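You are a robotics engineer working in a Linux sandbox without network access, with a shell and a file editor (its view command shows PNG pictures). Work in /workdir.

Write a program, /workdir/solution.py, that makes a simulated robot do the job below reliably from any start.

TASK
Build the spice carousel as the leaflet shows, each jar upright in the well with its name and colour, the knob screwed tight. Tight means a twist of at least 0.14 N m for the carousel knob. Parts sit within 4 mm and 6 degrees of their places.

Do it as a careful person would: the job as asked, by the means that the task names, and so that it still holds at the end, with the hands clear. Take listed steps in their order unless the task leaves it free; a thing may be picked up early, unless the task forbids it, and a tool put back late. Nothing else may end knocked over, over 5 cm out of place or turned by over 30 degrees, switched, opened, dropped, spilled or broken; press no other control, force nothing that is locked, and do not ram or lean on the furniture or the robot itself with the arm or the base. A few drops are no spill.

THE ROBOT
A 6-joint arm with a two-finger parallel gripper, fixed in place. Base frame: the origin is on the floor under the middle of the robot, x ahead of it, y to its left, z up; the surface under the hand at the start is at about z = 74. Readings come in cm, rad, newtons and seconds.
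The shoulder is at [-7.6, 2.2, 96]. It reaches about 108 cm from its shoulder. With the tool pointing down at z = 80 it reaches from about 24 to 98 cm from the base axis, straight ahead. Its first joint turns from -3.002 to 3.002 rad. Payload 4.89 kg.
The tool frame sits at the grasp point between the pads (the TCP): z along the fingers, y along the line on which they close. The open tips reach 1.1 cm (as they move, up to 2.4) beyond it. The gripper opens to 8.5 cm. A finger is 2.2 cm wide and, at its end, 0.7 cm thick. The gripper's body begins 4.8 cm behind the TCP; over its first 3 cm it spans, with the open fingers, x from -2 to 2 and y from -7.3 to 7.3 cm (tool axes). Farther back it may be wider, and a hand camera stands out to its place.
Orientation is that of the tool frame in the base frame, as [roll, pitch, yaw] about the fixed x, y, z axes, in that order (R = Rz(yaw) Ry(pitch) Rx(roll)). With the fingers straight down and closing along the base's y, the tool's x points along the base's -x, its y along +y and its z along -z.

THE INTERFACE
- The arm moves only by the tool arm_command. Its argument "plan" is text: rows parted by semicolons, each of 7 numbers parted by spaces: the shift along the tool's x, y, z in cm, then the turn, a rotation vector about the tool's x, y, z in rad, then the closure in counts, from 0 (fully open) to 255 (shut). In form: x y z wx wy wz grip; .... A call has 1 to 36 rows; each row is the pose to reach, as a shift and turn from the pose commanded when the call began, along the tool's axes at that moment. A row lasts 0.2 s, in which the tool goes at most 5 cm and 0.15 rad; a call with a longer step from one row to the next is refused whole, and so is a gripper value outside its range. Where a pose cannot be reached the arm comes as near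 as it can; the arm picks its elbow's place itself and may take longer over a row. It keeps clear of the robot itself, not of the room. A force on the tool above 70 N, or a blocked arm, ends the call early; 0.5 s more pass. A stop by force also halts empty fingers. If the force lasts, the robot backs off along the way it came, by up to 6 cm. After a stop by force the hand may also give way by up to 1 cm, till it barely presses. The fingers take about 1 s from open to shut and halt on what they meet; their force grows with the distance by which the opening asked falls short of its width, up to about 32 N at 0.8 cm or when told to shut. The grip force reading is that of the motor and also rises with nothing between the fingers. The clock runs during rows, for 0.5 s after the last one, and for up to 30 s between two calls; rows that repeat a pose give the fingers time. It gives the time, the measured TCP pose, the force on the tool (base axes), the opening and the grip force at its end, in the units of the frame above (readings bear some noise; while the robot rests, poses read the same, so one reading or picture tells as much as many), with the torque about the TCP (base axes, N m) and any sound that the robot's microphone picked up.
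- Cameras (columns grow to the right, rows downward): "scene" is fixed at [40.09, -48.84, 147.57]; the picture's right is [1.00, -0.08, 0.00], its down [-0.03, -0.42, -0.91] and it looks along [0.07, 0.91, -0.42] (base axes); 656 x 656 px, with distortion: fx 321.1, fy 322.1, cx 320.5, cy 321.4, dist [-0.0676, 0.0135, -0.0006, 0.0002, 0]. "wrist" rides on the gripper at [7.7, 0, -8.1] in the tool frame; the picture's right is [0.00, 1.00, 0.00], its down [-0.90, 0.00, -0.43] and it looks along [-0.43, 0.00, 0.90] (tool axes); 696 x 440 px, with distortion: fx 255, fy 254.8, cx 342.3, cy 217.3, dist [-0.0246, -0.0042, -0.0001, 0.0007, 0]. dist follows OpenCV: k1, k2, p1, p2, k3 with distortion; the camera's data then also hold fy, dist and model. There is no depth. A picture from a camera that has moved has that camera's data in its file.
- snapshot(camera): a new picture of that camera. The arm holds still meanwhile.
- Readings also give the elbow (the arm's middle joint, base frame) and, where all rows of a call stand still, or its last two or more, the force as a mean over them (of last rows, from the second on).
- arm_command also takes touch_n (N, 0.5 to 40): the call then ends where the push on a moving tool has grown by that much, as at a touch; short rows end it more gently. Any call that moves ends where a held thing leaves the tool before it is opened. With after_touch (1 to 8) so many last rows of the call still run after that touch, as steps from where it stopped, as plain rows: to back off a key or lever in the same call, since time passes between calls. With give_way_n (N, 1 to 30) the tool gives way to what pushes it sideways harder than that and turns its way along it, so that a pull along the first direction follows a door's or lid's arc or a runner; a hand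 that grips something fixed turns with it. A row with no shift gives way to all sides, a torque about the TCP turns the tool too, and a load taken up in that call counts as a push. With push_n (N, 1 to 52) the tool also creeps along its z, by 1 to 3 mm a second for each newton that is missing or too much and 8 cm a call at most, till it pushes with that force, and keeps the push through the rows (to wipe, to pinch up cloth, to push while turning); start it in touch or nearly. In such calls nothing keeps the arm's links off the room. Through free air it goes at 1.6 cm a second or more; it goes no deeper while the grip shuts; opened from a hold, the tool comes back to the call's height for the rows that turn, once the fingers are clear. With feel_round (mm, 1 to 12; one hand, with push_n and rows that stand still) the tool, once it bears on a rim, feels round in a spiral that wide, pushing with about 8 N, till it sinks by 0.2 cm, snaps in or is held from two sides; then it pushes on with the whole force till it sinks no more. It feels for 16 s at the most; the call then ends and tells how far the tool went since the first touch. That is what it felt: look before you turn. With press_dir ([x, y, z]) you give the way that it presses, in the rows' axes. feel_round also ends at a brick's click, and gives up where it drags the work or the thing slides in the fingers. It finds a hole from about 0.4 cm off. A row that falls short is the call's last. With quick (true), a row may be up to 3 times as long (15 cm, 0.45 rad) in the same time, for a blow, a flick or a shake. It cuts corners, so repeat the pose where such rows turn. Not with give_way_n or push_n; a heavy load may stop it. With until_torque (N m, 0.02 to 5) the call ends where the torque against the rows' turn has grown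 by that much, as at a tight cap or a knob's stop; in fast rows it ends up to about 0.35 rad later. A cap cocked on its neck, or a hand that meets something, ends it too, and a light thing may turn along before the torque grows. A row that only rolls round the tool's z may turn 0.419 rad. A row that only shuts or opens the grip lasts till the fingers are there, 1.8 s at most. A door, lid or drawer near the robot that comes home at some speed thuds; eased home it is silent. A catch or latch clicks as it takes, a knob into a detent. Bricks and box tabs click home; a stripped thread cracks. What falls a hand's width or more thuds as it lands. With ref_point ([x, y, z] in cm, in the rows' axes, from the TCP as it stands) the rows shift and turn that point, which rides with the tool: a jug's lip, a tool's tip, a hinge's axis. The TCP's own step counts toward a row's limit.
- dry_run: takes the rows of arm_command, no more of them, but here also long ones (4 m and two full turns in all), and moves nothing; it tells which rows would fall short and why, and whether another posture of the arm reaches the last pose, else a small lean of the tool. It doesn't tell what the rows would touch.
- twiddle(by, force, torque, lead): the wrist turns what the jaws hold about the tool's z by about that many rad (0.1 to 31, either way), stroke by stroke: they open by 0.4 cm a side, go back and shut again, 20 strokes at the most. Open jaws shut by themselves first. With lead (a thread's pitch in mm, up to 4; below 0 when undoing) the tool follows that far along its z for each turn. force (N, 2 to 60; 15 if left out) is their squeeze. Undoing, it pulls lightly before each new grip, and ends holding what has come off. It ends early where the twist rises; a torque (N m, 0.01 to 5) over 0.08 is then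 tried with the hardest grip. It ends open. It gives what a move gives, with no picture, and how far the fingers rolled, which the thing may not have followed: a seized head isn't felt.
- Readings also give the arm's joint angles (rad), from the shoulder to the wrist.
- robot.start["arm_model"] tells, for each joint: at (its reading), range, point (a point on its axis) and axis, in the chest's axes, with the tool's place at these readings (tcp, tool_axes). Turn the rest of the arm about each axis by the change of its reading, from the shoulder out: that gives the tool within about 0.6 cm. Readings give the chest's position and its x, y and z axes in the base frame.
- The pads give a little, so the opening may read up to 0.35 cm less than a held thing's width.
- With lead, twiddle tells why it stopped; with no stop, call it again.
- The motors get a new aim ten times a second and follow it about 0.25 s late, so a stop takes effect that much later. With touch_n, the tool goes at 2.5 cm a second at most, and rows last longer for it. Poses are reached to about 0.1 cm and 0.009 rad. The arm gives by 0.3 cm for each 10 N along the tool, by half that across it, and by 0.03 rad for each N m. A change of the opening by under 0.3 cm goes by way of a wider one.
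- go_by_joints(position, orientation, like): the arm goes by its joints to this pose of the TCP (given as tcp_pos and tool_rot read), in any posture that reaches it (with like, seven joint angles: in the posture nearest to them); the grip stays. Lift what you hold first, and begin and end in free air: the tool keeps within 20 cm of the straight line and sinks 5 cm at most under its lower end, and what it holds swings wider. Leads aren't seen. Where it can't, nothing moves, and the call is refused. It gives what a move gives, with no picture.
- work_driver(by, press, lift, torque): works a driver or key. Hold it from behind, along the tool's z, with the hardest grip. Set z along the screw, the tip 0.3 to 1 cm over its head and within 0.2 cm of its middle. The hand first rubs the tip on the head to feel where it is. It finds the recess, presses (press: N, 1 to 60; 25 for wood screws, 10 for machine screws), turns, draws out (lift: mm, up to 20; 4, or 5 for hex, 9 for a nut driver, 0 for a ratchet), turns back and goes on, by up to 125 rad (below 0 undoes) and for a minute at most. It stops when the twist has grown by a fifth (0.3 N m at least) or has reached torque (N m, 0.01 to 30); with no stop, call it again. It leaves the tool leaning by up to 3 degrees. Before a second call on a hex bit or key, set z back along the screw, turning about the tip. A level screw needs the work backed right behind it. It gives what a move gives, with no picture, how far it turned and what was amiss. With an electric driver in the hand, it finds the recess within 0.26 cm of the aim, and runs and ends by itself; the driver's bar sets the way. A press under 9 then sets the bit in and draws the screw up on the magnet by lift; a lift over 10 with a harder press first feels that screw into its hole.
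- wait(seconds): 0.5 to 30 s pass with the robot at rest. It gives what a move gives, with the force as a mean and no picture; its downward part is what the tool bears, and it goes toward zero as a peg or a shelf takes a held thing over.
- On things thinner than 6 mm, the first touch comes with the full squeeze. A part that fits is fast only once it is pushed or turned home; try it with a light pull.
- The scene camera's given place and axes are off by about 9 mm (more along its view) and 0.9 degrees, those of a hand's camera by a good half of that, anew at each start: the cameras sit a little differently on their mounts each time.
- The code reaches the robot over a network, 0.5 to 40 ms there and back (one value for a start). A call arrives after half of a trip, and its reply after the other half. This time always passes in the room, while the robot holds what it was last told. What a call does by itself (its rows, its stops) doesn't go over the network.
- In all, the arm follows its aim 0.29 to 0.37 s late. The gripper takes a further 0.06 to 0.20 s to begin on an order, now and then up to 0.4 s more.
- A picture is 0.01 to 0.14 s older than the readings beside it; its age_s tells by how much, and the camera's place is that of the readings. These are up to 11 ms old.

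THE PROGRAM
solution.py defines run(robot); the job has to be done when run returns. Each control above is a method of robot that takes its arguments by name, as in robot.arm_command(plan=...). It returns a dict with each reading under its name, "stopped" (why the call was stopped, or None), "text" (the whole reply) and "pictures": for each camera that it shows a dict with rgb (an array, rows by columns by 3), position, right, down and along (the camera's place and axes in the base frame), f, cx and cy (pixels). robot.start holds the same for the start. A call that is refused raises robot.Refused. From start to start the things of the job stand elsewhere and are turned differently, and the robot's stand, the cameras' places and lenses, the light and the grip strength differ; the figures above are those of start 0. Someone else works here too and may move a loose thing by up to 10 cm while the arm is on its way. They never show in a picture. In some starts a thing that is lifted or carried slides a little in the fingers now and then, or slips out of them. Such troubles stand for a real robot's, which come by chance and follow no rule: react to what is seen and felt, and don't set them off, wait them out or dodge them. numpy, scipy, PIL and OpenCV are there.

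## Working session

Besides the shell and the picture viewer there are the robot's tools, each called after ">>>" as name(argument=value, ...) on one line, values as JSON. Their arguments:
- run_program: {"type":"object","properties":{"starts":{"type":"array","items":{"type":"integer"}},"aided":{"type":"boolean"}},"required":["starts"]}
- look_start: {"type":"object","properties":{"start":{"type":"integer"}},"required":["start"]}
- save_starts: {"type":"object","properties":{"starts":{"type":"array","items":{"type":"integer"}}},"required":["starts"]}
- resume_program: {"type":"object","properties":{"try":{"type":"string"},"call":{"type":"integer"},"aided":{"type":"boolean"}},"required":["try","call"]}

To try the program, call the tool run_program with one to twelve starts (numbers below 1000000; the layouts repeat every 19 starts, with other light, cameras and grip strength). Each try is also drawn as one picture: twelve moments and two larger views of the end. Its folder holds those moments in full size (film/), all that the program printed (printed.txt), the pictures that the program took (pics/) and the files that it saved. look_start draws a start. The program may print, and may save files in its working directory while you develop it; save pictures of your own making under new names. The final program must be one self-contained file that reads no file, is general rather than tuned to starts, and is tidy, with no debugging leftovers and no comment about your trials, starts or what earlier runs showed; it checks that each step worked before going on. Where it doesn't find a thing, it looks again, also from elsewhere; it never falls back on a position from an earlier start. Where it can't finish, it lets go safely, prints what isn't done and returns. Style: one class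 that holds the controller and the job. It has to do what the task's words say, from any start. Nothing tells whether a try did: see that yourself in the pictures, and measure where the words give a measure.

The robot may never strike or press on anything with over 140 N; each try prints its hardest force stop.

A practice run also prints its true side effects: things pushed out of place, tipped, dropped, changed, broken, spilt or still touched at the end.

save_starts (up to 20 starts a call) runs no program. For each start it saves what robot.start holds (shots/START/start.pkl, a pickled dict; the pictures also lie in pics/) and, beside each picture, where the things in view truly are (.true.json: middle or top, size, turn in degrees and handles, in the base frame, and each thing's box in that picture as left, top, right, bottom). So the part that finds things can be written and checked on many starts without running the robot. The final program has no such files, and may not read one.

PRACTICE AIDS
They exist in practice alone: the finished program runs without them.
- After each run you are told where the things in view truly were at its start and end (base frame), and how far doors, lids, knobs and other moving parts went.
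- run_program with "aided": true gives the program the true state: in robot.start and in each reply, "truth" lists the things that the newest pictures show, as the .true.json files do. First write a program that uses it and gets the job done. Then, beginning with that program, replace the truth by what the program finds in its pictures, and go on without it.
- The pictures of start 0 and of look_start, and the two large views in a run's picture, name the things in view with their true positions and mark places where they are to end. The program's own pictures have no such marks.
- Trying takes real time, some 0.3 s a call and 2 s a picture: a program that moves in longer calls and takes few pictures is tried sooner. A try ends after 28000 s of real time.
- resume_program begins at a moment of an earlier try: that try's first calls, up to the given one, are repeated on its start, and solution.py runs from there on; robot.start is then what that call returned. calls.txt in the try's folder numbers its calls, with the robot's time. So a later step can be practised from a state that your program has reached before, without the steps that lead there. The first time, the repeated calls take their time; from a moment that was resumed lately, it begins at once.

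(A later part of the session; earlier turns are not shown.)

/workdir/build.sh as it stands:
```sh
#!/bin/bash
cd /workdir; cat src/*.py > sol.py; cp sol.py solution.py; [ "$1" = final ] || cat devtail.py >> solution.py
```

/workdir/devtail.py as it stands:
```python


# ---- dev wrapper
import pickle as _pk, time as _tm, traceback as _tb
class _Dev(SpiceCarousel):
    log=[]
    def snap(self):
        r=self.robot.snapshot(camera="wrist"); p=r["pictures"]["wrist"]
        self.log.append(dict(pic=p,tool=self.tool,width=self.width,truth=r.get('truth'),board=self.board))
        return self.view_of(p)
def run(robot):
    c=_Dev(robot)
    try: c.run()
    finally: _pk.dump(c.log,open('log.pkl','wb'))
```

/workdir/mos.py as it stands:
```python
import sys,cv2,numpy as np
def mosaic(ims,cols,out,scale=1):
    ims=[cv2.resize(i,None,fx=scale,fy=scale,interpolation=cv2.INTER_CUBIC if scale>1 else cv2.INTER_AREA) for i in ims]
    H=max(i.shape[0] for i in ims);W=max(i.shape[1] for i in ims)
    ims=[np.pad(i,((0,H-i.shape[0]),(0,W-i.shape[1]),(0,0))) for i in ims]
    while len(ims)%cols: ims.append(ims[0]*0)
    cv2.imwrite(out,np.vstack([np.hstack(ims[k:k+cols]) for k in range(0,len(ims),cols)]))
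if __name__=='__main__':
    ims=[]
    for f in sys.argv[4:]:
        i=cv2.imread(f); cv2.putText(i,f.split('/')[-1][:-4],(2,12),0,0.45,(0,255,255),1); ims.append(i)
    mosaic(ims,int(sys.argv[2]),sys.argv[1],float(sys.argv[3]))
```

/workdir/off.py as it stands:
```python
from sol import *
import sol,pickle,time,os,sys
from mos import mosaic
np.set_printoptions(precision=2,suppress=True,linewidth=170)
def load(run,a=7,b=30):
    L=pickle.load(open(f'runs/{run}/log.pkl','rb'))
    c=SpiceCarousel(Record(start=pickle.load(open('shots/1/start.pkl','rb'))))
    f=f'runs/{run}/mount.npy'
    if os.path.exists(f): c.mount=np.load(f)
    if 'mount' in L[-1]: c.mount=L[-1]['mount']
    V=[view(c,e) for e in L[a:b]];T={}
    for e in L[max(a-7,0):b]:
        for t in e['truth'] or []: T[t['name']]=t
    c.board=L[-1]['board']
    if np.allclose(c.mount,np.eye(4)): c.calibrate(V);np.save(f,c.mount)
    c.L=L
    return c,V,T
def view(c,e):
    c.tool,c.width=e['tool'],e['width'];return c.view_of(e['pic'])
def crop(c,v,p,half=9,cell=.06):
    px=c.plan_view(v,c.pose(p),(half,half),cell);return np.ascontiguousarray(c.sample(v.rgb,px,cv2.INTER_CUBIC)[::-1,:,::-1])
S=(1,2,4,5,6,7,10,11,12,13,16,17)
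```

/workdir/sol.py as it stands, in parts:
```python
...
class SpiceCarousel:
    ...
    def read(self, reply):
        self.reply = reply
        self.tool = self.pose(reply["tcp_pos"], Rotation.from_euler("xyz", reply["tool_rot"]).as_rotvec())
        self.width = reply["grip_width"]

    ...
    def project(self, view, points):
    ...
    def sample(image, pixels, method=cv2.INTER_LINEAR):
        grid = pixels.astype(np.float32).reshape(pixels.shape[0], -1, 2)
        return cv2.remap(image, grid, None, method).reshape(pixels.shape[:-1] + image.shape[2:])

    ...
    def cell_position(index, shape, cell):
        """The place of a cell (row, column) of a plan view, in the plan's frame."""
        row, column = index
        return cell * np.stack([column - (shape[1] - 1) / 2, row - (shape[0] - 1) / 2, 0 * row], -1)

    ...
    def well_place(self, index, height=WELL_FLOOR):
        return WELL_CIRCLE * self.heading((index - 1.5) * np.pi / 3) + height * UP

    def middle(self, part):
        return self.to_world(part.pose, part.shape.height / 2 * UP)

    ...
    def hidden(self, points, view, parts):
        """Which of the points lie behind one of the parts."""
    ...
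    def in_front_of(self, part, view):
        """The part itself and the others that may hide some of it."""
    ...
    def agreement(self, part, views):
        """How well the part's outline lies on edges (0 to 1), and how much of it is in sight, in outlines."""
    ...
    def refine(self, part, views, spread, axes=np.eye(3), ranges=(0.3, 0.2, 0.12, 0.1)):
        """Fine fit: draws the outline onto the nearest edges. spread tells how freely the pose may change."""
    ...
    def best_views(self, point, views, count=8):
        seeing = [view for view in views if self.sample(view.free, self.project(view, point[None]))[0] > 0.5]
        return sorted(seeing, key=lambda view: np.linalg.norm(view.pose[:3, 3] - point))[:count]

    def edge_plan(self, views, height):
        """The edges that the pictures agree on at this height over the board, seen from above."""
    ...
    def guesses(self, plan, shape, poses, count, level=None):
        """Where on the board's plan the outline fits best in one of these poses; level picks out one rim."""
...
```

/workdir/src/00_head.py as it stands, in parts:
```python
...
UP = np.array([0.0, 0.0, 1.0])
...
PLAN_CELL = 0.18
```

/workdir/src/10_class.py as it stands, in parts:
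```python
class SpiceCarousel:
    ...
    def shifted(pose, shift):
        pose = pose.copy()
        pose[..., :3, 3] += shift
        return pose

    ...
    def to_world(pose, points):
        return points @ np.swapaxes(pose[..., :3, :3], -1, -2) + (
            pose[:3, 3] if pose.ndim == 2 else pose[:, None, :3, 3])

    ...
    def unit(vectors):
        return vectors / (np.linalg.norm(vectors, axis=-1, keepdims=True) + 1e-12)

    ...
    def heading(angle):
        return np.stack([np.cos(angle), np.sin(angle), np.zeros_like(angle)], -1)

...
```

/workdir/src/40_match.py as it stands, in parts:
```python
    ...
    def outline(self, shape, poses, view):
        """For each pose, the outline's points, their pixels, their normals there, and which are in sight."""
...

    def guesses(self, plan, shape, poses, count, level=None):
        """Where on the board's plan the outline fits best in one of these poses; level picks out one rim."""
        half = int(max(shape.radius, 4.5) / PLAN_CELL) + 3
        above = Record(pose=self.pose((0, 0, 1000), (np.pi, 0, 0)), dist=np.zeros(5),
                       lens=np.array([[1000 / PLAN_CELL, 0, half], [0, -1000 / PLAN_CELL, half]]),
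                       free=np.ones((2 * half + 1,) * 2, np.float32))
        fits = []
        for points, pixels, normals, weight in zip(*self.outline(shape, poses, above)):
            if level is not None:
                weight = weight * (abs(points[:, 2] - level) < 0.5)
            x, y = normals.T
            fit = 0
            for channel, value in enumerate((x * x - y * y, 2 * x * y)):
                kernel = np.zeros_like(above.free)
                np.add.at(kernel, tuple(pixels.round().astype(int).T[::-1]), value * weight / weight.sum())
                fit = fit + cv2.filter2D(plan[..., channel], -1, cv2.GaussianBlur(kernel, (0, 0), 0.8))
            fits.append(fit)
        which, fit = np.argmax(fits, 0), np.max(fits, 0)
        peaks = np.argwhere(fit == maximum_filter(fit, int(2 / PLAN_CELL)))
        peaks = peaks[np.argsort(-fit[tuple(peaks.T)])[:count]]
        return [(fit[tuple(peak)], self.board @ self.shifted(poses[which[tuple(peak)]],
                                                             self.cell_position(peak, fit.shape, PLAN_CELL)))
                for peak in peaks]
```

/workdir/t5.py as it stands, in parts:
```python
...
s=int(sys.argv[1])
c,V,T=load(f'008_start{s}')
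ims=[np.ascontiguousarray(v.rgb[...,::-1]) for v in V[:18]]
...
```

View /tmp/m.png

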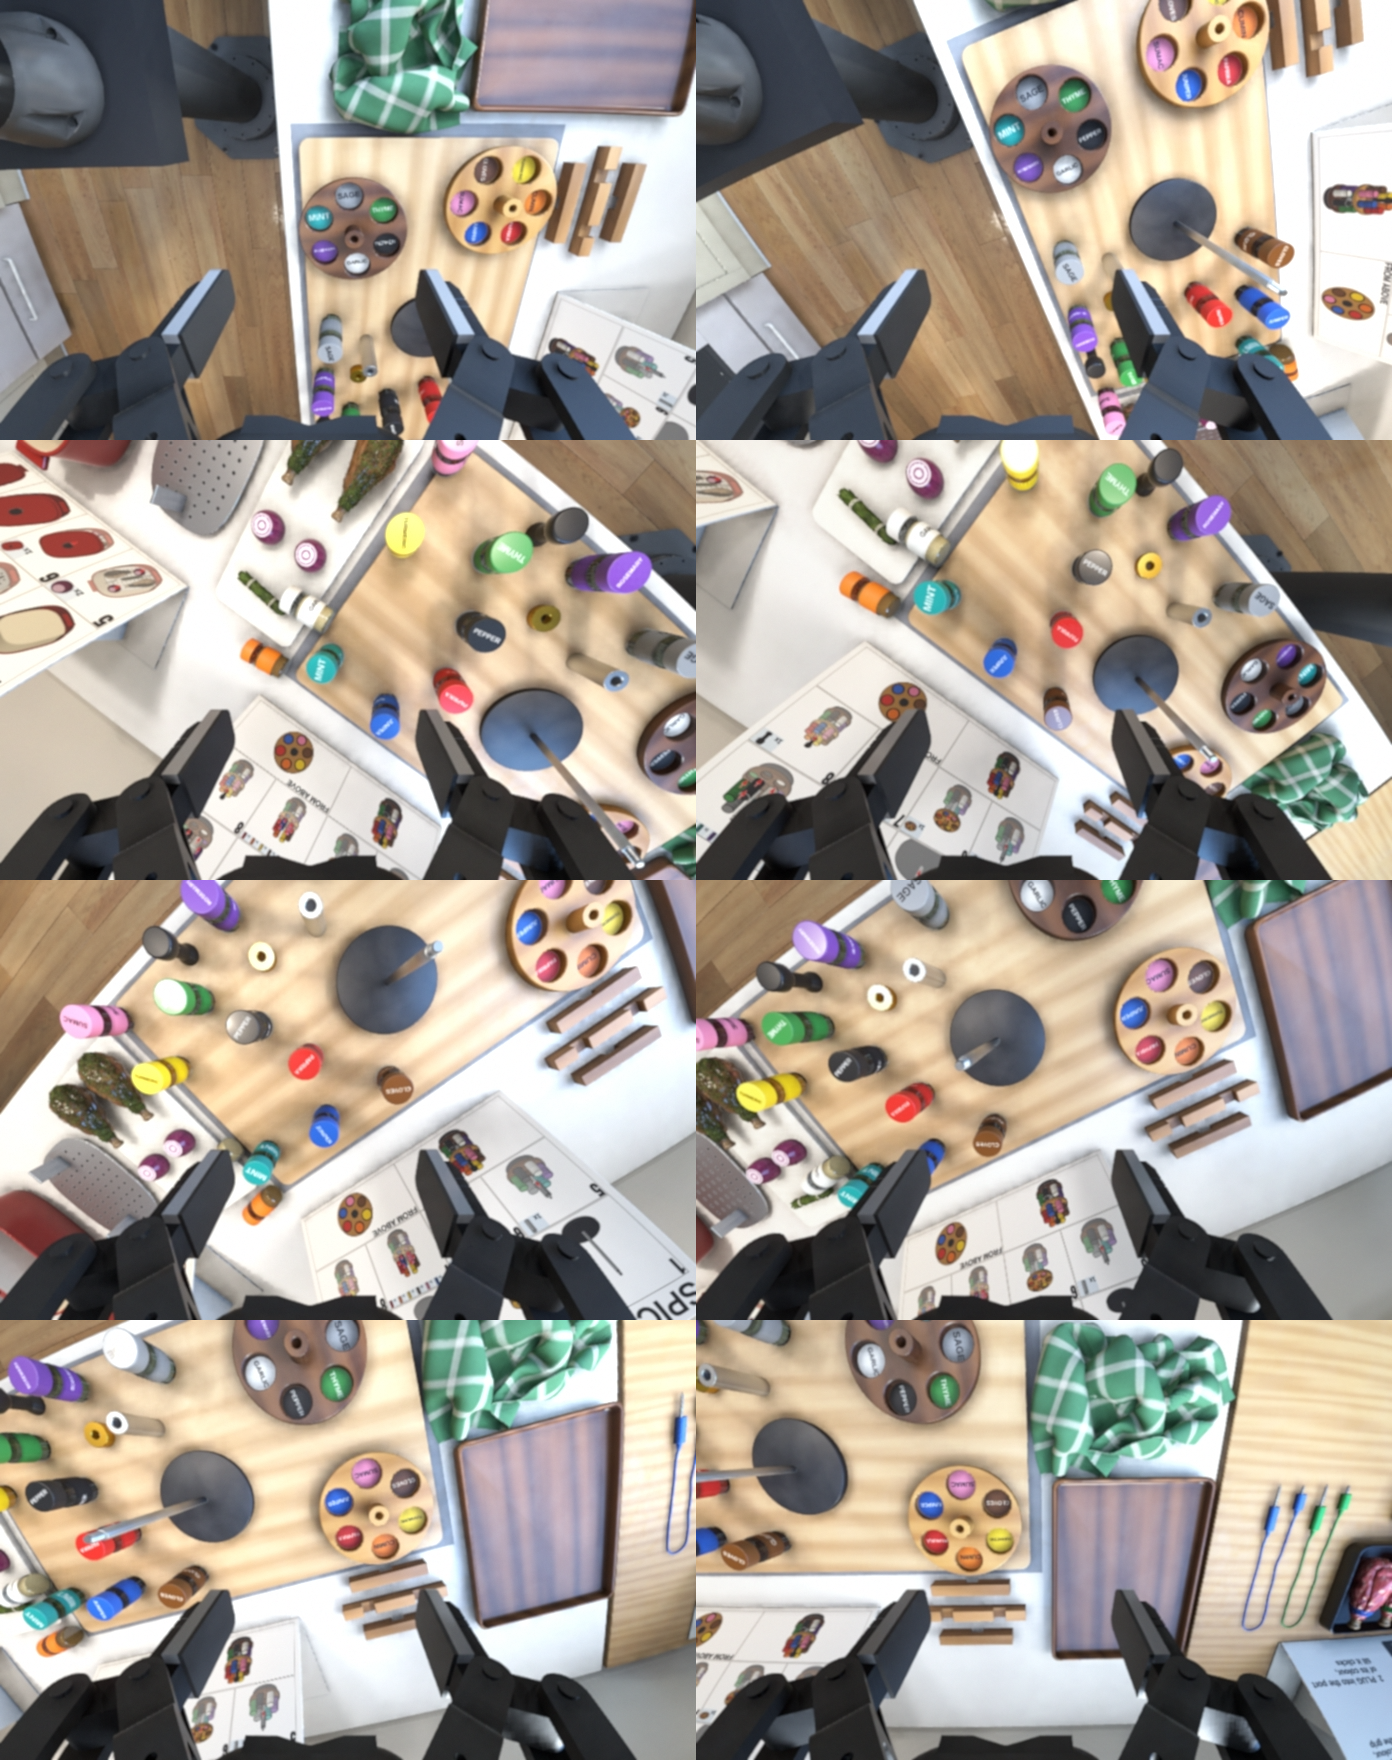

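```bash
cd /workdir && cat > t6.py <<'E'
from off import *
def paint(c,part,points,normals,views):
    points,normals=c.to_world(part.pose,points),normals@part.pose[:3,:3].T
    out=[]
    for v in views:
        px=c.project(v,points)
        ok=(np.sum(c.unit(v.pose[:3,3]-points)*normals,1)>0.3)&(c.sample(v.free,px)>.9)&~c.hidden(points,v,c.in_front_of(part,v))
        out.append(c.sample(v.rgb,px)[ok])
    return out
D={}
for s in S:
    c,V,T=load(f'008_start{s}');t0=time.time()
    P={h:c.edge_plan(V,h) for h in (1.4,6.4,7.1)}
    for kind,h,n in (('foot',1.4,1),('tier',1.4,2),('spacer',7.1,1),('knob',6.4,1),('jar',7.1,12)):
        sh=c.shapes[kind];yaws=np.radians(np.arange(0,60,3.)) if kind=='tier' else np.zeros(1);o=[]
        for f,pose in c.guesses(P[h],sh,c.pose(turn=yaws[:,None]*UP),n,h):
            p=Record(shape=sh,pose=pose);W=c.best_views(c.middle(p),V)
            c.refine(p,W,(.3,.3,.3,0,0,.05*(kind=='tier')));a,m=c.agreement(p,W)
            if a>.6:c.parts[len(c.parts)]=p
    ring=c.heading(np.arange(0,6.28,.3))
    for p in c.parts.values():
        W=c.best_views(c.middle(p),V,14)
        if p.shape.kind=='jar':
            nm=min(T,key=lambda k:np.linalg.norm(T[k]['centre']-c.middle(p)))
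            side=paint(c,p,np.vstack([2*ring+h*UP for h in (2.3,3.4,6.3)]),np.vstack([ring]*3),W)
            top=paint(c,p,1.5*ring+7.2*UP,0*ring+UP,W)
            D[s,nm]=(side,top)
        if p.shape.kind=='tier':
            wood=paint(c,p,2.6*ring+1.55*UP,0*ring+UP,W)
            D[s,'tier',id(p)]=(wood,[paint(c,p,1.3*ring+c.well_place(k,1.35),0*ring+UP,W[:5]) for k in range(6)],p.pose,c.board)
pickle.dump(D,open('/tmp/col.pkl','wb'))
E
time python t6.py; cat > t7.py <<'E'
from off import *
D=pickle.load(open('/tmp/col.pkl','rb'))
N='garlic pepper thyme sage mint rosemary sumac juniper paprika cumin turmeric cloves'.split()
im=np.zeros((12*40,12*80,3),np.uint8)
for j,n in enumerate(N):
    A=[];B=[]
    for i,s in enumerate(S):
        if (s,n+' jar') in D:
            a,b=(np.median(np.vstack(x),0) for x in D[s,n+' jar'])
            im[i*40:i*40+38,j*80:j*80+38]=a;im[i*40:i*40+38,j*80+38:j*80+76]=b;A.append(a);B.append(b)
    print(n,np.median(A,0),np.std(A,0),np.median(B,0),np.std(B,0))
cv2.imwrite('/tmp/m.png',im[...,::-1])
E
python t7.py
```

```text
garlic [159.5 161.  156. ] [16.51 17.83 25.07] [229.5 232.5 241. ] [13.14 14.14 17.31]
pepper [38.5 37.  36. ] [6.47 5.51 5.89] [45.5 47.5 53. ] [ 9.29  9.85 10.7 ]
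thyme [47. 89. 53.] [ 8.42 18.28 11.85] [ 68. 144.  81.] [11.79 18.84 13.97]
sage [ 99.  101.5 110.5] [13.4  12.72 14.42] [151. 152. 155.] [15.14 15.66 18.1 ]
mint [ 38.  99. 106.] [ 8.67 14.41 17.04] [ 56.  158.  158.5] [12.73 15.87 15.7 ]
rosemary [ 76.75  51.5  118.25] [15.3  10.73 26.09] [121.5  81.  177. ] [13.96 10.9  23.04]
sumac [169.5 102.5 132. ] [31.19 20.47 23.65] [225.  152.5 191. ] [18.58 18.   19.86]
juniper [ 42.   68.  129.5] [ 6.66  9.46 19.91] [ 55.5  105.25 200.  ] [ 6.86 11.2  21.48]
paprika [135.   41.5  38. ] [27.21  8.25  8.05] [203.5  58.5  55. ] [23.06  8.17  9.59]
cumin [160.5   84.25  30.  ] [12.48  6.54  3.8 ] [220.  127.5  36.5] [17.18 10.34  8.31]
turmeric [161. 154.  33.] [26.44 22.33  5.05] [230. 207.  50.] [17.28 20.43 22.56]
cloves [76.5 52.  34. ] [12.18  9.2   7.47] [115.  75.  46.] [15.05  9.39  5.97]
real	0m27.674s
user	0m29.527s
sys	0m0.916s
```

View /tmp/m.png

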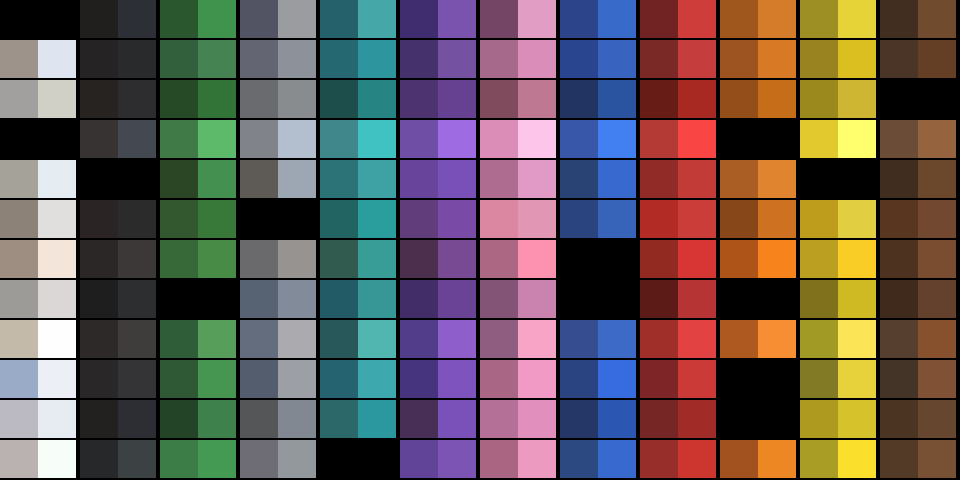

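```bash
cd /workdir && cat > t7.py <<'E'
from off import *
D=pickle.load(open('/tmp/col.pkl','rb'))
N='garlic pepper thyme sage mint rosemary sumac juniper paprika cumin turmeric cloves'.split()
G={}
for s in S:
    c,V,T=load(f'008_start{s}')
    g=np.stack(np.meshgrid(np.linspace(-31,31,30),np.linspace(-18,18,18),[0]),-1).reshape(-1,3)
    o=[]
    for v in V:
        px=c.project(v,c.to_world(c.board,g));ok=c.sample(v.free,px)>.9
        o.append(np.median(c.sample(v.rgb,px)[ok],0))
    G[s]=np.median(o,0);print(s,G[s],np.std(o,0))
ref=np.median(list(G.values()),0);print(ref)
for j,n in enumerate(N):
    B=[np.log(np.median(np.vstack(D[s,n+' jar'][1]),0)+30) for s in S if (s,n+' jar') in D]
    C=[np.log(np.median(np.vstack(D[s,n+' jar'][1]),0)*ref/G[s]+30) for s in S if (s,n+' jar') in D]
    f=lambda B:(np.std(np.mean(B,1)).round(3),np.std(B-np.mean(B,1)[:,None],0).round(3))
    print(n,(np.exp(np.mean(C,0))-30).round(),f(B),f(C))
im=np.zeros((12*40,16*40,3),np.uint8)
for i,s in enumerate(S):
    for j,k in enumerate(sorted([k for k in D if k[:2]==(s,'tier')],key=lambda k:np.median(np.vstack(D[k][0])))):
        w,W,_,_=D[k]
        for m,x in enumerate([w]+W): im[i*40:i*40+38,(j*8+m)*40:(j*8+m)*40+38]=np.median(np.vstack(x),0)*ref/G[s]
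print(im[::40,0].mean(0),im[::40,320].mean(0))
cv2.imwrite('/tmp/m.png',im[...,::-1])
E
python t7.py
```

```text
1 [153.5 136.  113. ] [12.41  8.18  6.38]
2 [156. 131. 110.] [8.75 7.66 7.01]
4 [150. 126.  96.] [10.05  9.03  6.5 ]
5 [209. 179. 147.] [13.09 10.4  10.46]
6 [174. 148. 118.] [9.15 7.79 7.89]
7 [154. 126.  96.] [9.88 7.84 6.34]
10 [186.  145.5 106.5] [10.34  7.53  6.55]
11 [145.5 126.  102.5] [8.64 7.09 5.75]
12 [191. 161. 129.] [12.32  9.24  9.42]
13 [158. 140. 123.] [9.46 7.52 7.68]
16 [166.  143.5 116. ] [18.78 14.67 11.11]
17 [177.  154.  123.5] [10.51 10.21 10.66]
[162.   141.75 114.5 ]
garlic [227. 236. 238.] (np.float64(0.054), array([0.02, 0.01, 0.02])) (np.float64(0.034), array([0.02, 0.01, 0.02]))
pepper [49. 52. 54.] (np.float64(0.112), array([0.03, 0.01, 0.03])) (np.float64(0.054), array([0.02, 0.01, 0.02]))
thyme [ 65. 140.  76.] (np.float64(0.114), array([0.03, 0.03, 0.03])) (np.float64(0.049), array([0.02, 0.03, 0.03]))
sage [144. 152. 159.] (np.float64(0.083), array([0.02, 0.01, 0.03])) (np.float64(0.049), array([0.03, 0.01, 0.03]))
mint [ 53. 161. 162.] (np.float64(0.097), array([0.07, 0.03, 0.04])) (np.float64(0.058), array([0.08, 0.03, 0.05]))
rosemary [119.  80. 175.] (np.float64(0.095), array([0.02, 0.01, 0.03])) (np.float64(0.042), array([0.02, 0.02, 0.03]))
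sumac [220. 150. 188.] (np.float64(0.083), array([0.04, 0.02, 0.03])) (np.float64(0.045), array([0.03, 0.02, 0.02]))
juniper [ 52. 101. 195.] (np.float64(0.084), array([0.03, 0.01, 0.03])) (np.float64(0.06), array([0.02, 0.01, 0.02]))
paprika [193.  56.  53.] (np.float64(0.103), array([0.03, 0.02, 0.03])) (np.float64(0.085), array([0.03, 0.01, 0.03]))
cumin [216. 127.  38.] (np.float64(0.073), array([0.05, 0.03, 0.07])) (np.float64(0.033), array([0.03, 0.03, 0.06]))
turmeric [224. 207.  54.] (np.float64(0.119), array([0.08, 0.05, 0.13])) (np.float64(0.072), array([0.08, 0.05, 0.13]))
cloves [112.  74.  47.] (np.float64(0.084), array([0.03, 0.01, 0.03])) (np.float64(0.052), array([0.03, 0.01, 0.04]))
[95.   75.33 65.83] [171.17 142.17 101.  ]
```

View /tmp/m.png

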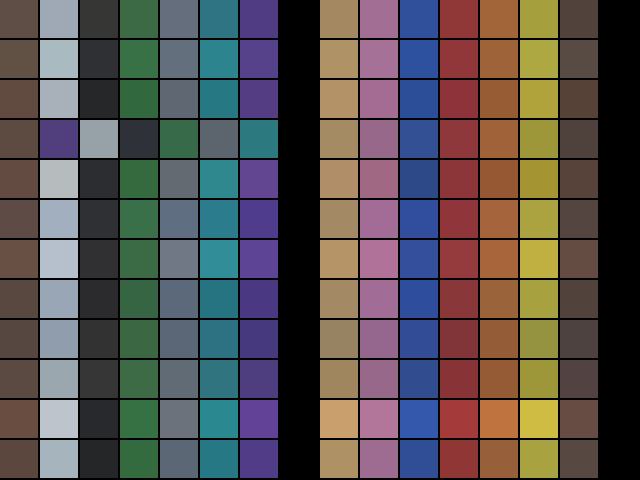

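```bash
cd /workdir && cat > t8.py <<'E'
from off import *
ims=[]
for s in S:
    c,V,T=load(f'008_start{s}')
    for n,t in T.items():
        if t['tilt']>5:
            p=np.array(t['centre']);v=min(c.best_views(p,V,20),key=lambda v:np.linalg.norm((v.pose[:3,3]-p)[:2]))
            i=crop(c,v,p,8,.07);cv2.putText(i,f"{s} {n} {t['tilt']}",(2,12),0,.45,(0,0,255),1);ims.append(i)
mosaic(ims,6,'/tmp/m.png')
E
python t8.py
```

```text
(no output)
```

View /tmp/m.png

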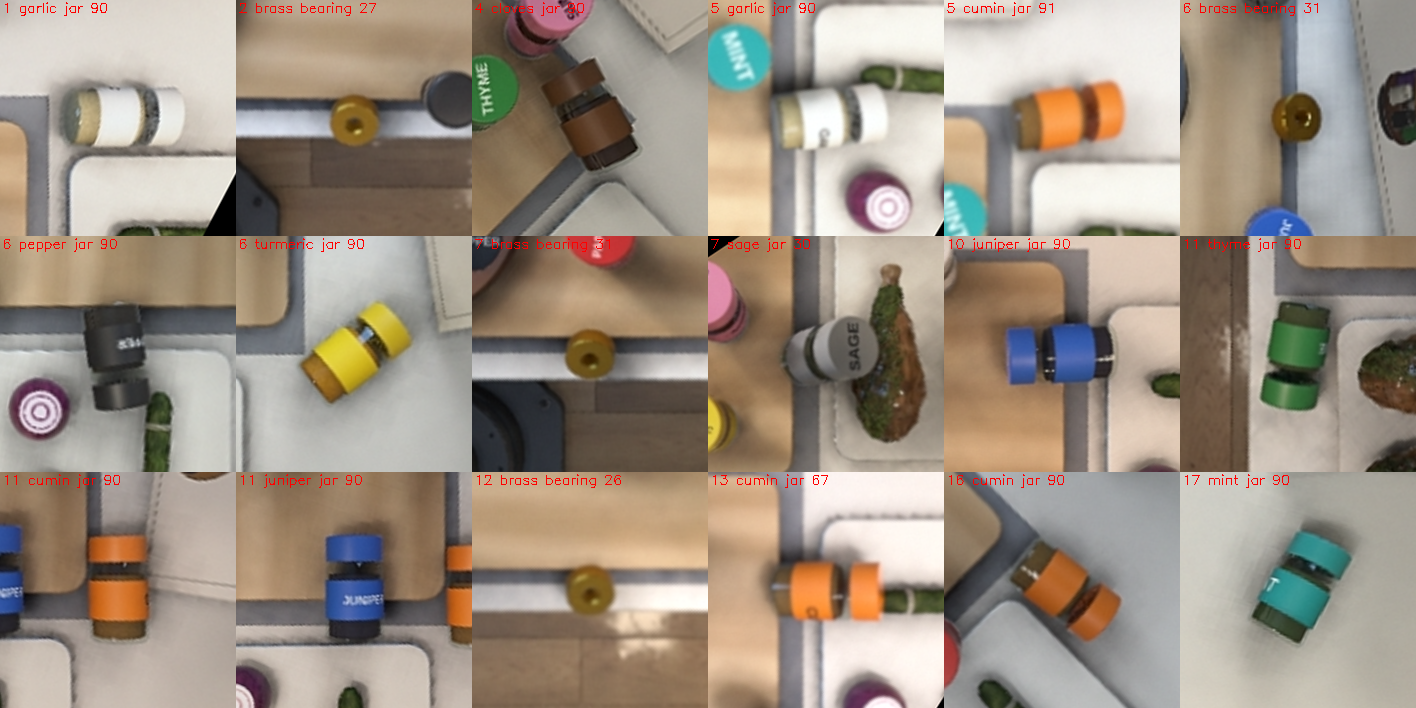

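```bash
cd /workdir && python - <<'E'
import re
s=open('src/40_match.py').read()
a=s.index('    def guesses(')
s=s[:a]+'''    def guesses(self, plan, shape, poses, level=None):
        """Where on the board's plan the outline fits in one of these poses, best first; level picks out one rim."""
        half = int(max(shape.radius, 4.5) / PLAN_CELL) + 3
        above = Record(pose=self.pose((0, 0, 1000), (np.pi, 0, 0)), dist=np.zeros(5),
                       lens=np.array([[1000 / PLAN_CELL, 0, half], [0, -1000 / PLAN_CELL, half]]),
                       free=np.ones((2 * half + 1,) * 2, np.float32))
        fits = []
        for pose, points, pixels, normals, weight in zip(poses, *self.outline(shape, poses, above)):
            if level is not None:
                weight = weight * (abs(points[:, 2] - level) < 0.5)
            x, y = normals.T
            sideways = abs(x * pose[0, 1] - y * pose[1, 1]) > 0.8
            halves = np.zeros((2,) + plan.shape[:2], np.float32)
            for fit, share in zip(halves, (weight * sideways, weight * ~sideways)):
                for channel, value in enumerate((x * x - y * y, 2 * x * y)):
                    kernel = np.zeros_like(above.free)
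                    np.add.at(kernel, tuple(pixels.round().astype(int).T[::-1]), value * share / share.sum())
                    fit += cv2.filter2D(plan[..., channel], -1, cv2.GaussianBlur(kernel, (0, 0), 0.9))
            fits.append(np.sqrt(np.maximum(halves, 0).prod(0)))
        which, fit = np.argmax(fits, 0), np.max(fits, 0)
        peaks = np.argwhere((fit == maximum_filter(fit, int(2 / PLAN_CELL))) & (fit > 0.03))
        return [self.board @ self.shifted(poses[which[tuple(peak)]], self.cell_position(peak, fit.shape, PLAN_CELL))
                for peak in peaks[np.argsort(-fit[tuple(peaks.T)])[:300]]]
'''
open('src/40_match.py','w').write(s)
E
cat > t4.py <<'E'
from off import *
def leaning(c,sh,tilt,h,step):
    a=np.radians(np.arange(0,360,step))
    return c.pose(h*UP,a[:,None]*UP)@c.pose(turn=(0,np.radians(tilt),0))@c.pose(-sh.height/2*UP)
for s in map(int,sys.argv[1:]):
    c,V,T=load(f'008_start{s}');t0=time.time()
    P={h:c.edge_plan(V,h) for h in (.7,1.4,2.6,5,6.4,7.1)};print('==',s,round(time.time()-t0,1))
    for kind,h,n in (('foot',1.4,1),('tier',1.4,2),('spacer',7.1,1),('knob',6.4,1),('jar',7.1,12)):
        sh=c.shapes[kind];yaws=np.radians(np.arange(0,60,3.)) if kind=='tier' else np.zeros(1);o=[]
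        for pose in c.guesses(P[h],sh,c.pose(turn=yaws[:,None]*UP),h)[:n]:
            p=Record(shape=sh,pose=pose);W=c.best_views(c.middle(p),V)
            c.refine(p,W,(.3,.3,.3,0,0,.05*(kind=='tier')));a,m=c.agreement(p,W)
            if a>.6:c.parts[len(c.parts)]=p
    for kind,tilt,mid,h,step in (('jar',90,.7,1.4,10),('jar',90,2,2.6,10),('jar',60,2.3,2.6,15),('jar',30,3,5,30),('bearing',28,.1,.7,30)):
        sh=c.shapes[kind];o=[];k=0
        if not any(t['tilt']>5 and kind in n for n,t in T.items()):continue
        for pose in c.guesses(P[h],sh,leaning(c,sh,tilt,mid,step)):
            p=Record(shape=sh,pose=pose)
            if any(np.linalg.norm((c.middle(p)-c.middle(q))[:2])<q.shape.radius+1 for q in c.parts.values()):continue
            W=c.best_views(c.middle(p),V,6)
            if len(W)<3: continue
            nm=min(T,key=lambda k:np.linalg.norm(T[k]['centre']-c.middle(p)));e=np.linalg.norm(c.middle(p)-T[nm]['centre'])
            if e<2.5: o.append(f"#{k} {nm[:4]} {e:.2f} h{np.degrees(np.arctan2(p.pose[1,2],p.pose[0,2])):.0f}")
            k+=1
        print(kind,tilt,mid,' | '.join(o[:4]))
E
./build.sh; python t4.py 1 2 4 5 6 7 10 11 12 13 16 17
```

```text
== 1 2.1
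jar 90 0.7 
jar 90 2 
jar 60 2.3 #8 garl 2.45 h0 | #11 garl 2.28 h180 | #12 garl 1.69 h180 | #95 garl 2.35 h-90
jar 30 3 
== 2 1.5
bearing 28 0.1 #0 bras 0.06 h-90
== 4 1.5
jar 90 0.7 
jar 90 2 
jar 60 2.3 #23 clov 1.49 h-60 | #34 clov 2.42 h30 | #35 clov 0.63 h120 | #38 clov 1.92 h15
jar 30 3 #20 clov 1.47 h-75 | #30 clov 1.67 h-165 | #41 clov 2.46 h-165
== 5 1.5
jar 90 0.7 
jar 90 2 
jar 60 2.3 #3 cumi 1.78 h180 | #7 garl 1.80 h180 | #12 garl 1.57 h0 | #19 garl 0.66 h180
jar 30 3 #13 garl 1.12 h-150
== 6 1.6
jar 90 0.7 
jar 90 2 
jar 60 2.3 #16 turm 1.71 h45 | #25 pepp 0.54 h90 | #90 pepp 1.83 h-15
jar 30 3 #84 pepp 2.04 h-0 | #87 pepp 1.27 h90 | #137 pepp 1.44 h-90
bearing 28 0.1 #0 bras 0.34 h-60 | #8 turm 1.15 h-60 | #61 pepp 1.86 h60
== 7 1.4
jar 90 0.7 
jar 90 2 
jar 60 2.3 #15 sage 0.66 h0
jar 30 3 #0 sage 0.22 h0 | #4 sage 2.45 h-120
bearing 28 0.1 #0 bras 0.13 h-120
== 10 1.4
jar 90 0.7 
jar 90 2 
jar 60 2.3 #0 juni 1.56 h0 | #38 bras 2.19 h-15 | #63 juni 2.11 h-60
jar 30 3 #9 juni 1.83 h0 | #32 juni 1.87 h90 | #38 juni 1.81 h150 | #42 bras 2.33 h150
== 11 1.4
jar 90 0.7 
jar 90 2 
jar 60 2.3 #0 juni 1.59 h-90 | #1 juni 0.31 h90 | #5 cumi 1.68 h90 | #12 thym 1.95 h75
jar 30 3 #2 thym 2.31 h60 | #21 juni 1.43 h90 | #31 bras 2.30 h60 | #64 juni 1.73 h-0
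== 12 1.4
bearing 28 0.1 #0 bras 0.20 h-90
== 13 1.5
jar 90 0.7 
jar 90 2 
jar 60 2.3 #2 cumi 0.41 h0 | #4 cumi 2.08 h0 | #6 cumi 1.23 h180 | #17 cumi 1.59 h-90
jar 30 3 #14 cumi 1.17 h-150 | #25 cumi 2.02 h-120 | #75 bras 2.38 h150
== 16 1.5
jar 90 0.7 
jar 90 2 
jar 60 2.3 #8 cumi 2.05 h136 | #11 cumi 1.69 h-44
jar 30 3 #14 cumi 2.37 h166
== 17 1.4
jar 90 0.7 
jar 90 2 
jar 60 2.3 #1 mint 1.83 h60 | #3 mint 2.49 h-120 | #79 bras 2.44 h-60 | #138 bras 1.82 h60
jar 30 3 #48 bras 2.32 h60/workdir/sol.py:524: RuntimeWarning: invalid value encountered in divide
  np.add.at(kernel, tuple(pixels.round().astype(int).T[::-1]), value * share / share.sum())
```

```bash
cd /workdir && cat > /tmp/d.py <<'E'
from off import *
c,V,T=load('008_start1');sh=c.shapes['jar']
half=28
above = Record(pose=c.pose((0, 0, 1000), (np.pi, 0, 0)), dist=np.zeros(5),lens=np.array([[1000 / PLAN_CELL, 0, half], [0, -1000 / PLAN_CELL, half]]),free=np.ones((2 * half + 1,) * 2, np.float32))
P=(c.pose(turn=.8*UP)@c.pose(turn=(0,np.pi/2,0))@c.pose(-3.6*UP))[None]
pt,px,n,w=c.outline(sh,P,above)
print(P[0]);print(np.c_[pt[0],px[0],n[0],w[0]][::9])
E
PYTHONPATH=. python /tmp/d.py
```

```text
Traceback (most recent call last):
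  File "/tmp/d.py", line 1, in <module>
    from off import *
  File "/workdir/off.py", line 1, in <module>
    from sol import *
  File "/workdir/sol.py", line 10, in <module>
    import cv2
ModuleNotFoundError: No module named 'cv2'
```

```bash
cd /workdir && cp /tmp/d.py d.py && python d.py
```

```text
[[ 0.   -0.72  0.7  -2.51]
 [ 0.    0.7   0.72 -2.58]
 [-1.    0.    0.   -0.  ]
 [ 0.    0.    0.    1.  ]]
[[ 2.46  2.53 -1.98 41.64 42.04  0.7   0.72  0.  ]
 [ 1.05  3.9   0.28 33.85 49.66 -0.68 -0.73  1.  ]
 [ 2.86  2.14  1.9  43.92 39.93 -0.7  -0.72  1.  ]
 [ 3.75  1.28 -0.82 48.82 35.09  0.69  0.72  0.  ]
 [ 0.52  2.09 -1.68 30.89 39.58  0.7   0.72  0.  ]
 [ 0.21  2.39  1.31 29.18 41.28 -0.7  -0.72  1.  ]
 [ 2.38  0.28  1.31 41.24 29.56 -0.7  -0.72  1.  ]
 [ 2.07  0.58 -1.68 39.49 31.22  0.7   0.72  0.  ]
 [-0.9   1.71 -0.84 23.   37.5   0.7   0.72  0.  ]
 [ 0.01  0.83  1.94 28.05 32.6  -0.7  -0.72  1.  ]
 [ 1.85 -0.96  0.29 38.29 22.65 -0.7  -0.71  1.  ]
 [-1.42 -1.46 -2.02 20.12 19.89  0.7   0.72  0.  ]
 [-2.86 -0.07  0.29 12.13 27.61 -0.71 -0.71  1.  ]
 [-1.01 -1.86  1.94 22.36 17.65 -0.7  -0.72  1.  ]
 [-0.1  -2.74 -0.84 27.43 12.77  0.7   0.71  0.  ]
 [-3.13 -1.7  -1.58 10.66 18.55  0.7   0.72  0.  ]
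 [-3.33 -1.5   1.34  9.46 19.64 -0.7  -0.71  1.  ]
 [-1.24 -3.54  1.06 21.13  8.31 -0.69 -0.72  1.  ]
 [-1.85 -2.95 -1.76 17.76 11.66  0.7   0.72  0.  ]
 [ 0.96 -1.91  0.   33.34 17.39  0.72 -0.7   1.  ]
 [ 3.48  0.71  0.   47.32 31.95  0.72 -0.7   1.  ]]
```

```bash
cd /workdir && sed -i 's/abs(x \* pose\[0, 1\] - y \* pose\[1, 1\])/abs(normals @ pose[:2, 1])/' src/40_match.py && ./build.sh; python t4.py 1 2 4 5 6 7 10 11 12 13 16 17
```

```text
== 1 1.8
jar 90 0.7 #2 garl 0.55 h-10 | #3 garl 0.99 h170 | #14 garl 2.10 h180 | #33 bras 0.95 h-80
jar 90 2 #2 garl 1.44 h-10 | #4 garl 2.14 h170 | #27 garl 2.05 h180 | #73 bras 1.56 h-80
jar 60 2.3 #9 garl 2.45 h0 | #11 garl 2.28 h180 | #13 garl 1.69 h180 | #132 bras 2.26 h-135
jar 30 3 
== 2 1.4
bearing 28 0.1 #0 bras 0.06 h-90
== 4 1.3
jar 90 0.7 #10 bras 0.74 h-155 | #27 clov 1.86 h-145 | #30 bras 1.12 h5 | #42 clov 2.40 h25
jar 90 2 #2 clov 0.30 h115 | #5 clov 1.92 h25 | #6 clov 1.91 h-155 | #7 clov 1.57 h-155
jar 60 2.3 #25 clov 2.42 h30 | #30 clov 2.10 h-150 | #44 clov 2.13 h15 | #45 clov 1.49 h-60
jar 30 3 #25 clov 1.47 h-75 | #28 clov 1.67 h-165 | #37 clov 2.30 h-165
== 5 1.5
jar 90 0.7 #1 cumi 0.50 h0 | #3 garl 1.38 h10 | #4 cumi 1.17 h180 | #6 garl 1.43 h10
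jar 90 2 #2 garl 0.32 h10 | #3 cumi 1.48 h0 | #5 cumi 2.24 h180 | #6 garl 1.16 h10
jar 60 2.3 #3 cumi 1.69 h-165 | #7 garl 1.80 h180 | #14 garl 1.57 h0 | #17 garl 0.64 h-165
jar 30 3 #13 garl 1.11 h-150
== 6 1.4
jar 90 0.7 #0 turm 0.30 h40 | #48 pepp 1.58 h-170 | #65 pepp 1.26 h-170 | #96 pepp 1.61 h-10
jar 90 2 #1 turm 1.53 h40 | #21 pepp 0.25 h-80 | #29 pepp 1.27 h-170 | #34 pepp 1.74 h-170
jar 60 2.3 #8 turm 1.71 h45 | #19 pepp 0.54 h90 | #45 pepp 1.83 h-15
jar 30 3 #29 turm 2.40 h-150 | #72 pepp 2.04 h-0 | #77 pepp 1.27 h90 | #83 spac 2.41 h-60
bearing 28 0.1 #0 bras 0.34 h-60 | #8 turm 1.15 h-30 | #61 pepp 1.86 h30
== 7 1.4
jar 90 0.7 #15 sage 2.12 h10 | #118 bras 1.98 h120
jar 90 2 #3 sage 1.47 h180 | #6 sage 0.81 h10
jar 60 2.3 #16 sage 0.66 h0
jar 30 3 #0 sage 0.22 h0
bearing 28 0.1 #0 bras 0.13 h-150
== 10 1.4
jar 90 0.7 #1 juni 1.33 h180 | #3 juni 2.29 h0 | #6 bras 2.36 h-10 | #9 juni 2.29 h0
jar 90 2 #0 juni 0.15 h180 | #3 juni 1.53 h0 | #7 juni 2.27 h0
jar 60 2.3 #0 juni 1.56 h0 | #25 bras 2.19 h-15 | #55 juni 2.11 h-60
jar 30 3 #10 juni 1.83 h0 | #32 juni 1.87 h90 | #38 juni 2.19 h180 | #43 bras 2.33 h150
== 11 1.2
jar 90 0.7 #0 cumi 0.31 h90 | #2 juni 2.18 h-90 | #4 cumi 1.63 h-90 | #5 juni 1.32 h90
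jar 90 2 #0 cumi 1.47 h90 | #1 juni 0.12 h90 | #5 thym 1.34 h-100 | #6 cumi 2.00 h-100
jar 60 2.3 #0 juni 1.59 h-90 | #1 juni 0.31 h90 | #4 cumi 1.68 h90 | #13 thym 1.95 h75
jar 30 3 #2 thym 2.31 h60 | #21 juni 1.43 h90 | #41 bras 2.30 h60
== 12 1.2
bearing 28 0.1 #0 bras 0.20 h-90
== 13 1.3
jar 90 0.7 #4 bras 0.78 h90 | #7 cumi 1.87 h90 | #8 cumi 1.31 h0 | #9 cumi 2.00 h180
jar 90 2 #3 cumi 0.28 h0 | #6 cumi 1.87 h180 | #19 bras 1.74 h90 | #77 bras 1.72 h-130
jar 60 2.3 #3 cumi 0.41 h0 | #4 cumi 2.08 h0 | #6 cumi 1.23 h180 | #16 cumi 1.89 h-105
jar 30 3 #14 cumi 1.03 h180 | #26 cumi 1.99 h-120 | #79 bras 2.38 h150 | #95 bras 2.46 h60
== 16 1.4
jar 90 0.7 #0 cumi 0.14 h-44 | #3 cumi 1.36 h136 | #4 bras 0.96 h-174 | #6 cumi 1.85 h-134
jar 90 2 #2 cumi 1.42 h-44 | #4 cumi 2.05 h136 | #12 cumi 2.22 h56 | #27 bras 1.69 h36
jar 60 2.3 #8 cumi 2.05 h136 | #11 cumi 1.69 h-44 | #81 bras 2.12 h-104
jar 30 3 #14 cumi 2.37 h166
== 17 1.4
jar 90 0.7 #0 mint 0.32 h60 | #3 mint 1.65 h-120 | #5 mint 1.54 h-120 | #28 bras 0.75 h20
jar 90 2 #0 mint 1.61 h60 | #3 mint 2.18 h-120 | #132 bras 1.49 h130
jar 60 2.3 #0 mint 1.83 h60 | #1 mint 2.49 h-120 | #25 mint 2.21 h150 | #65 bras 2.44 h-60
jar 30 3 #99 bras 2.33 h60 | #143 spac 2.29 h30
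```

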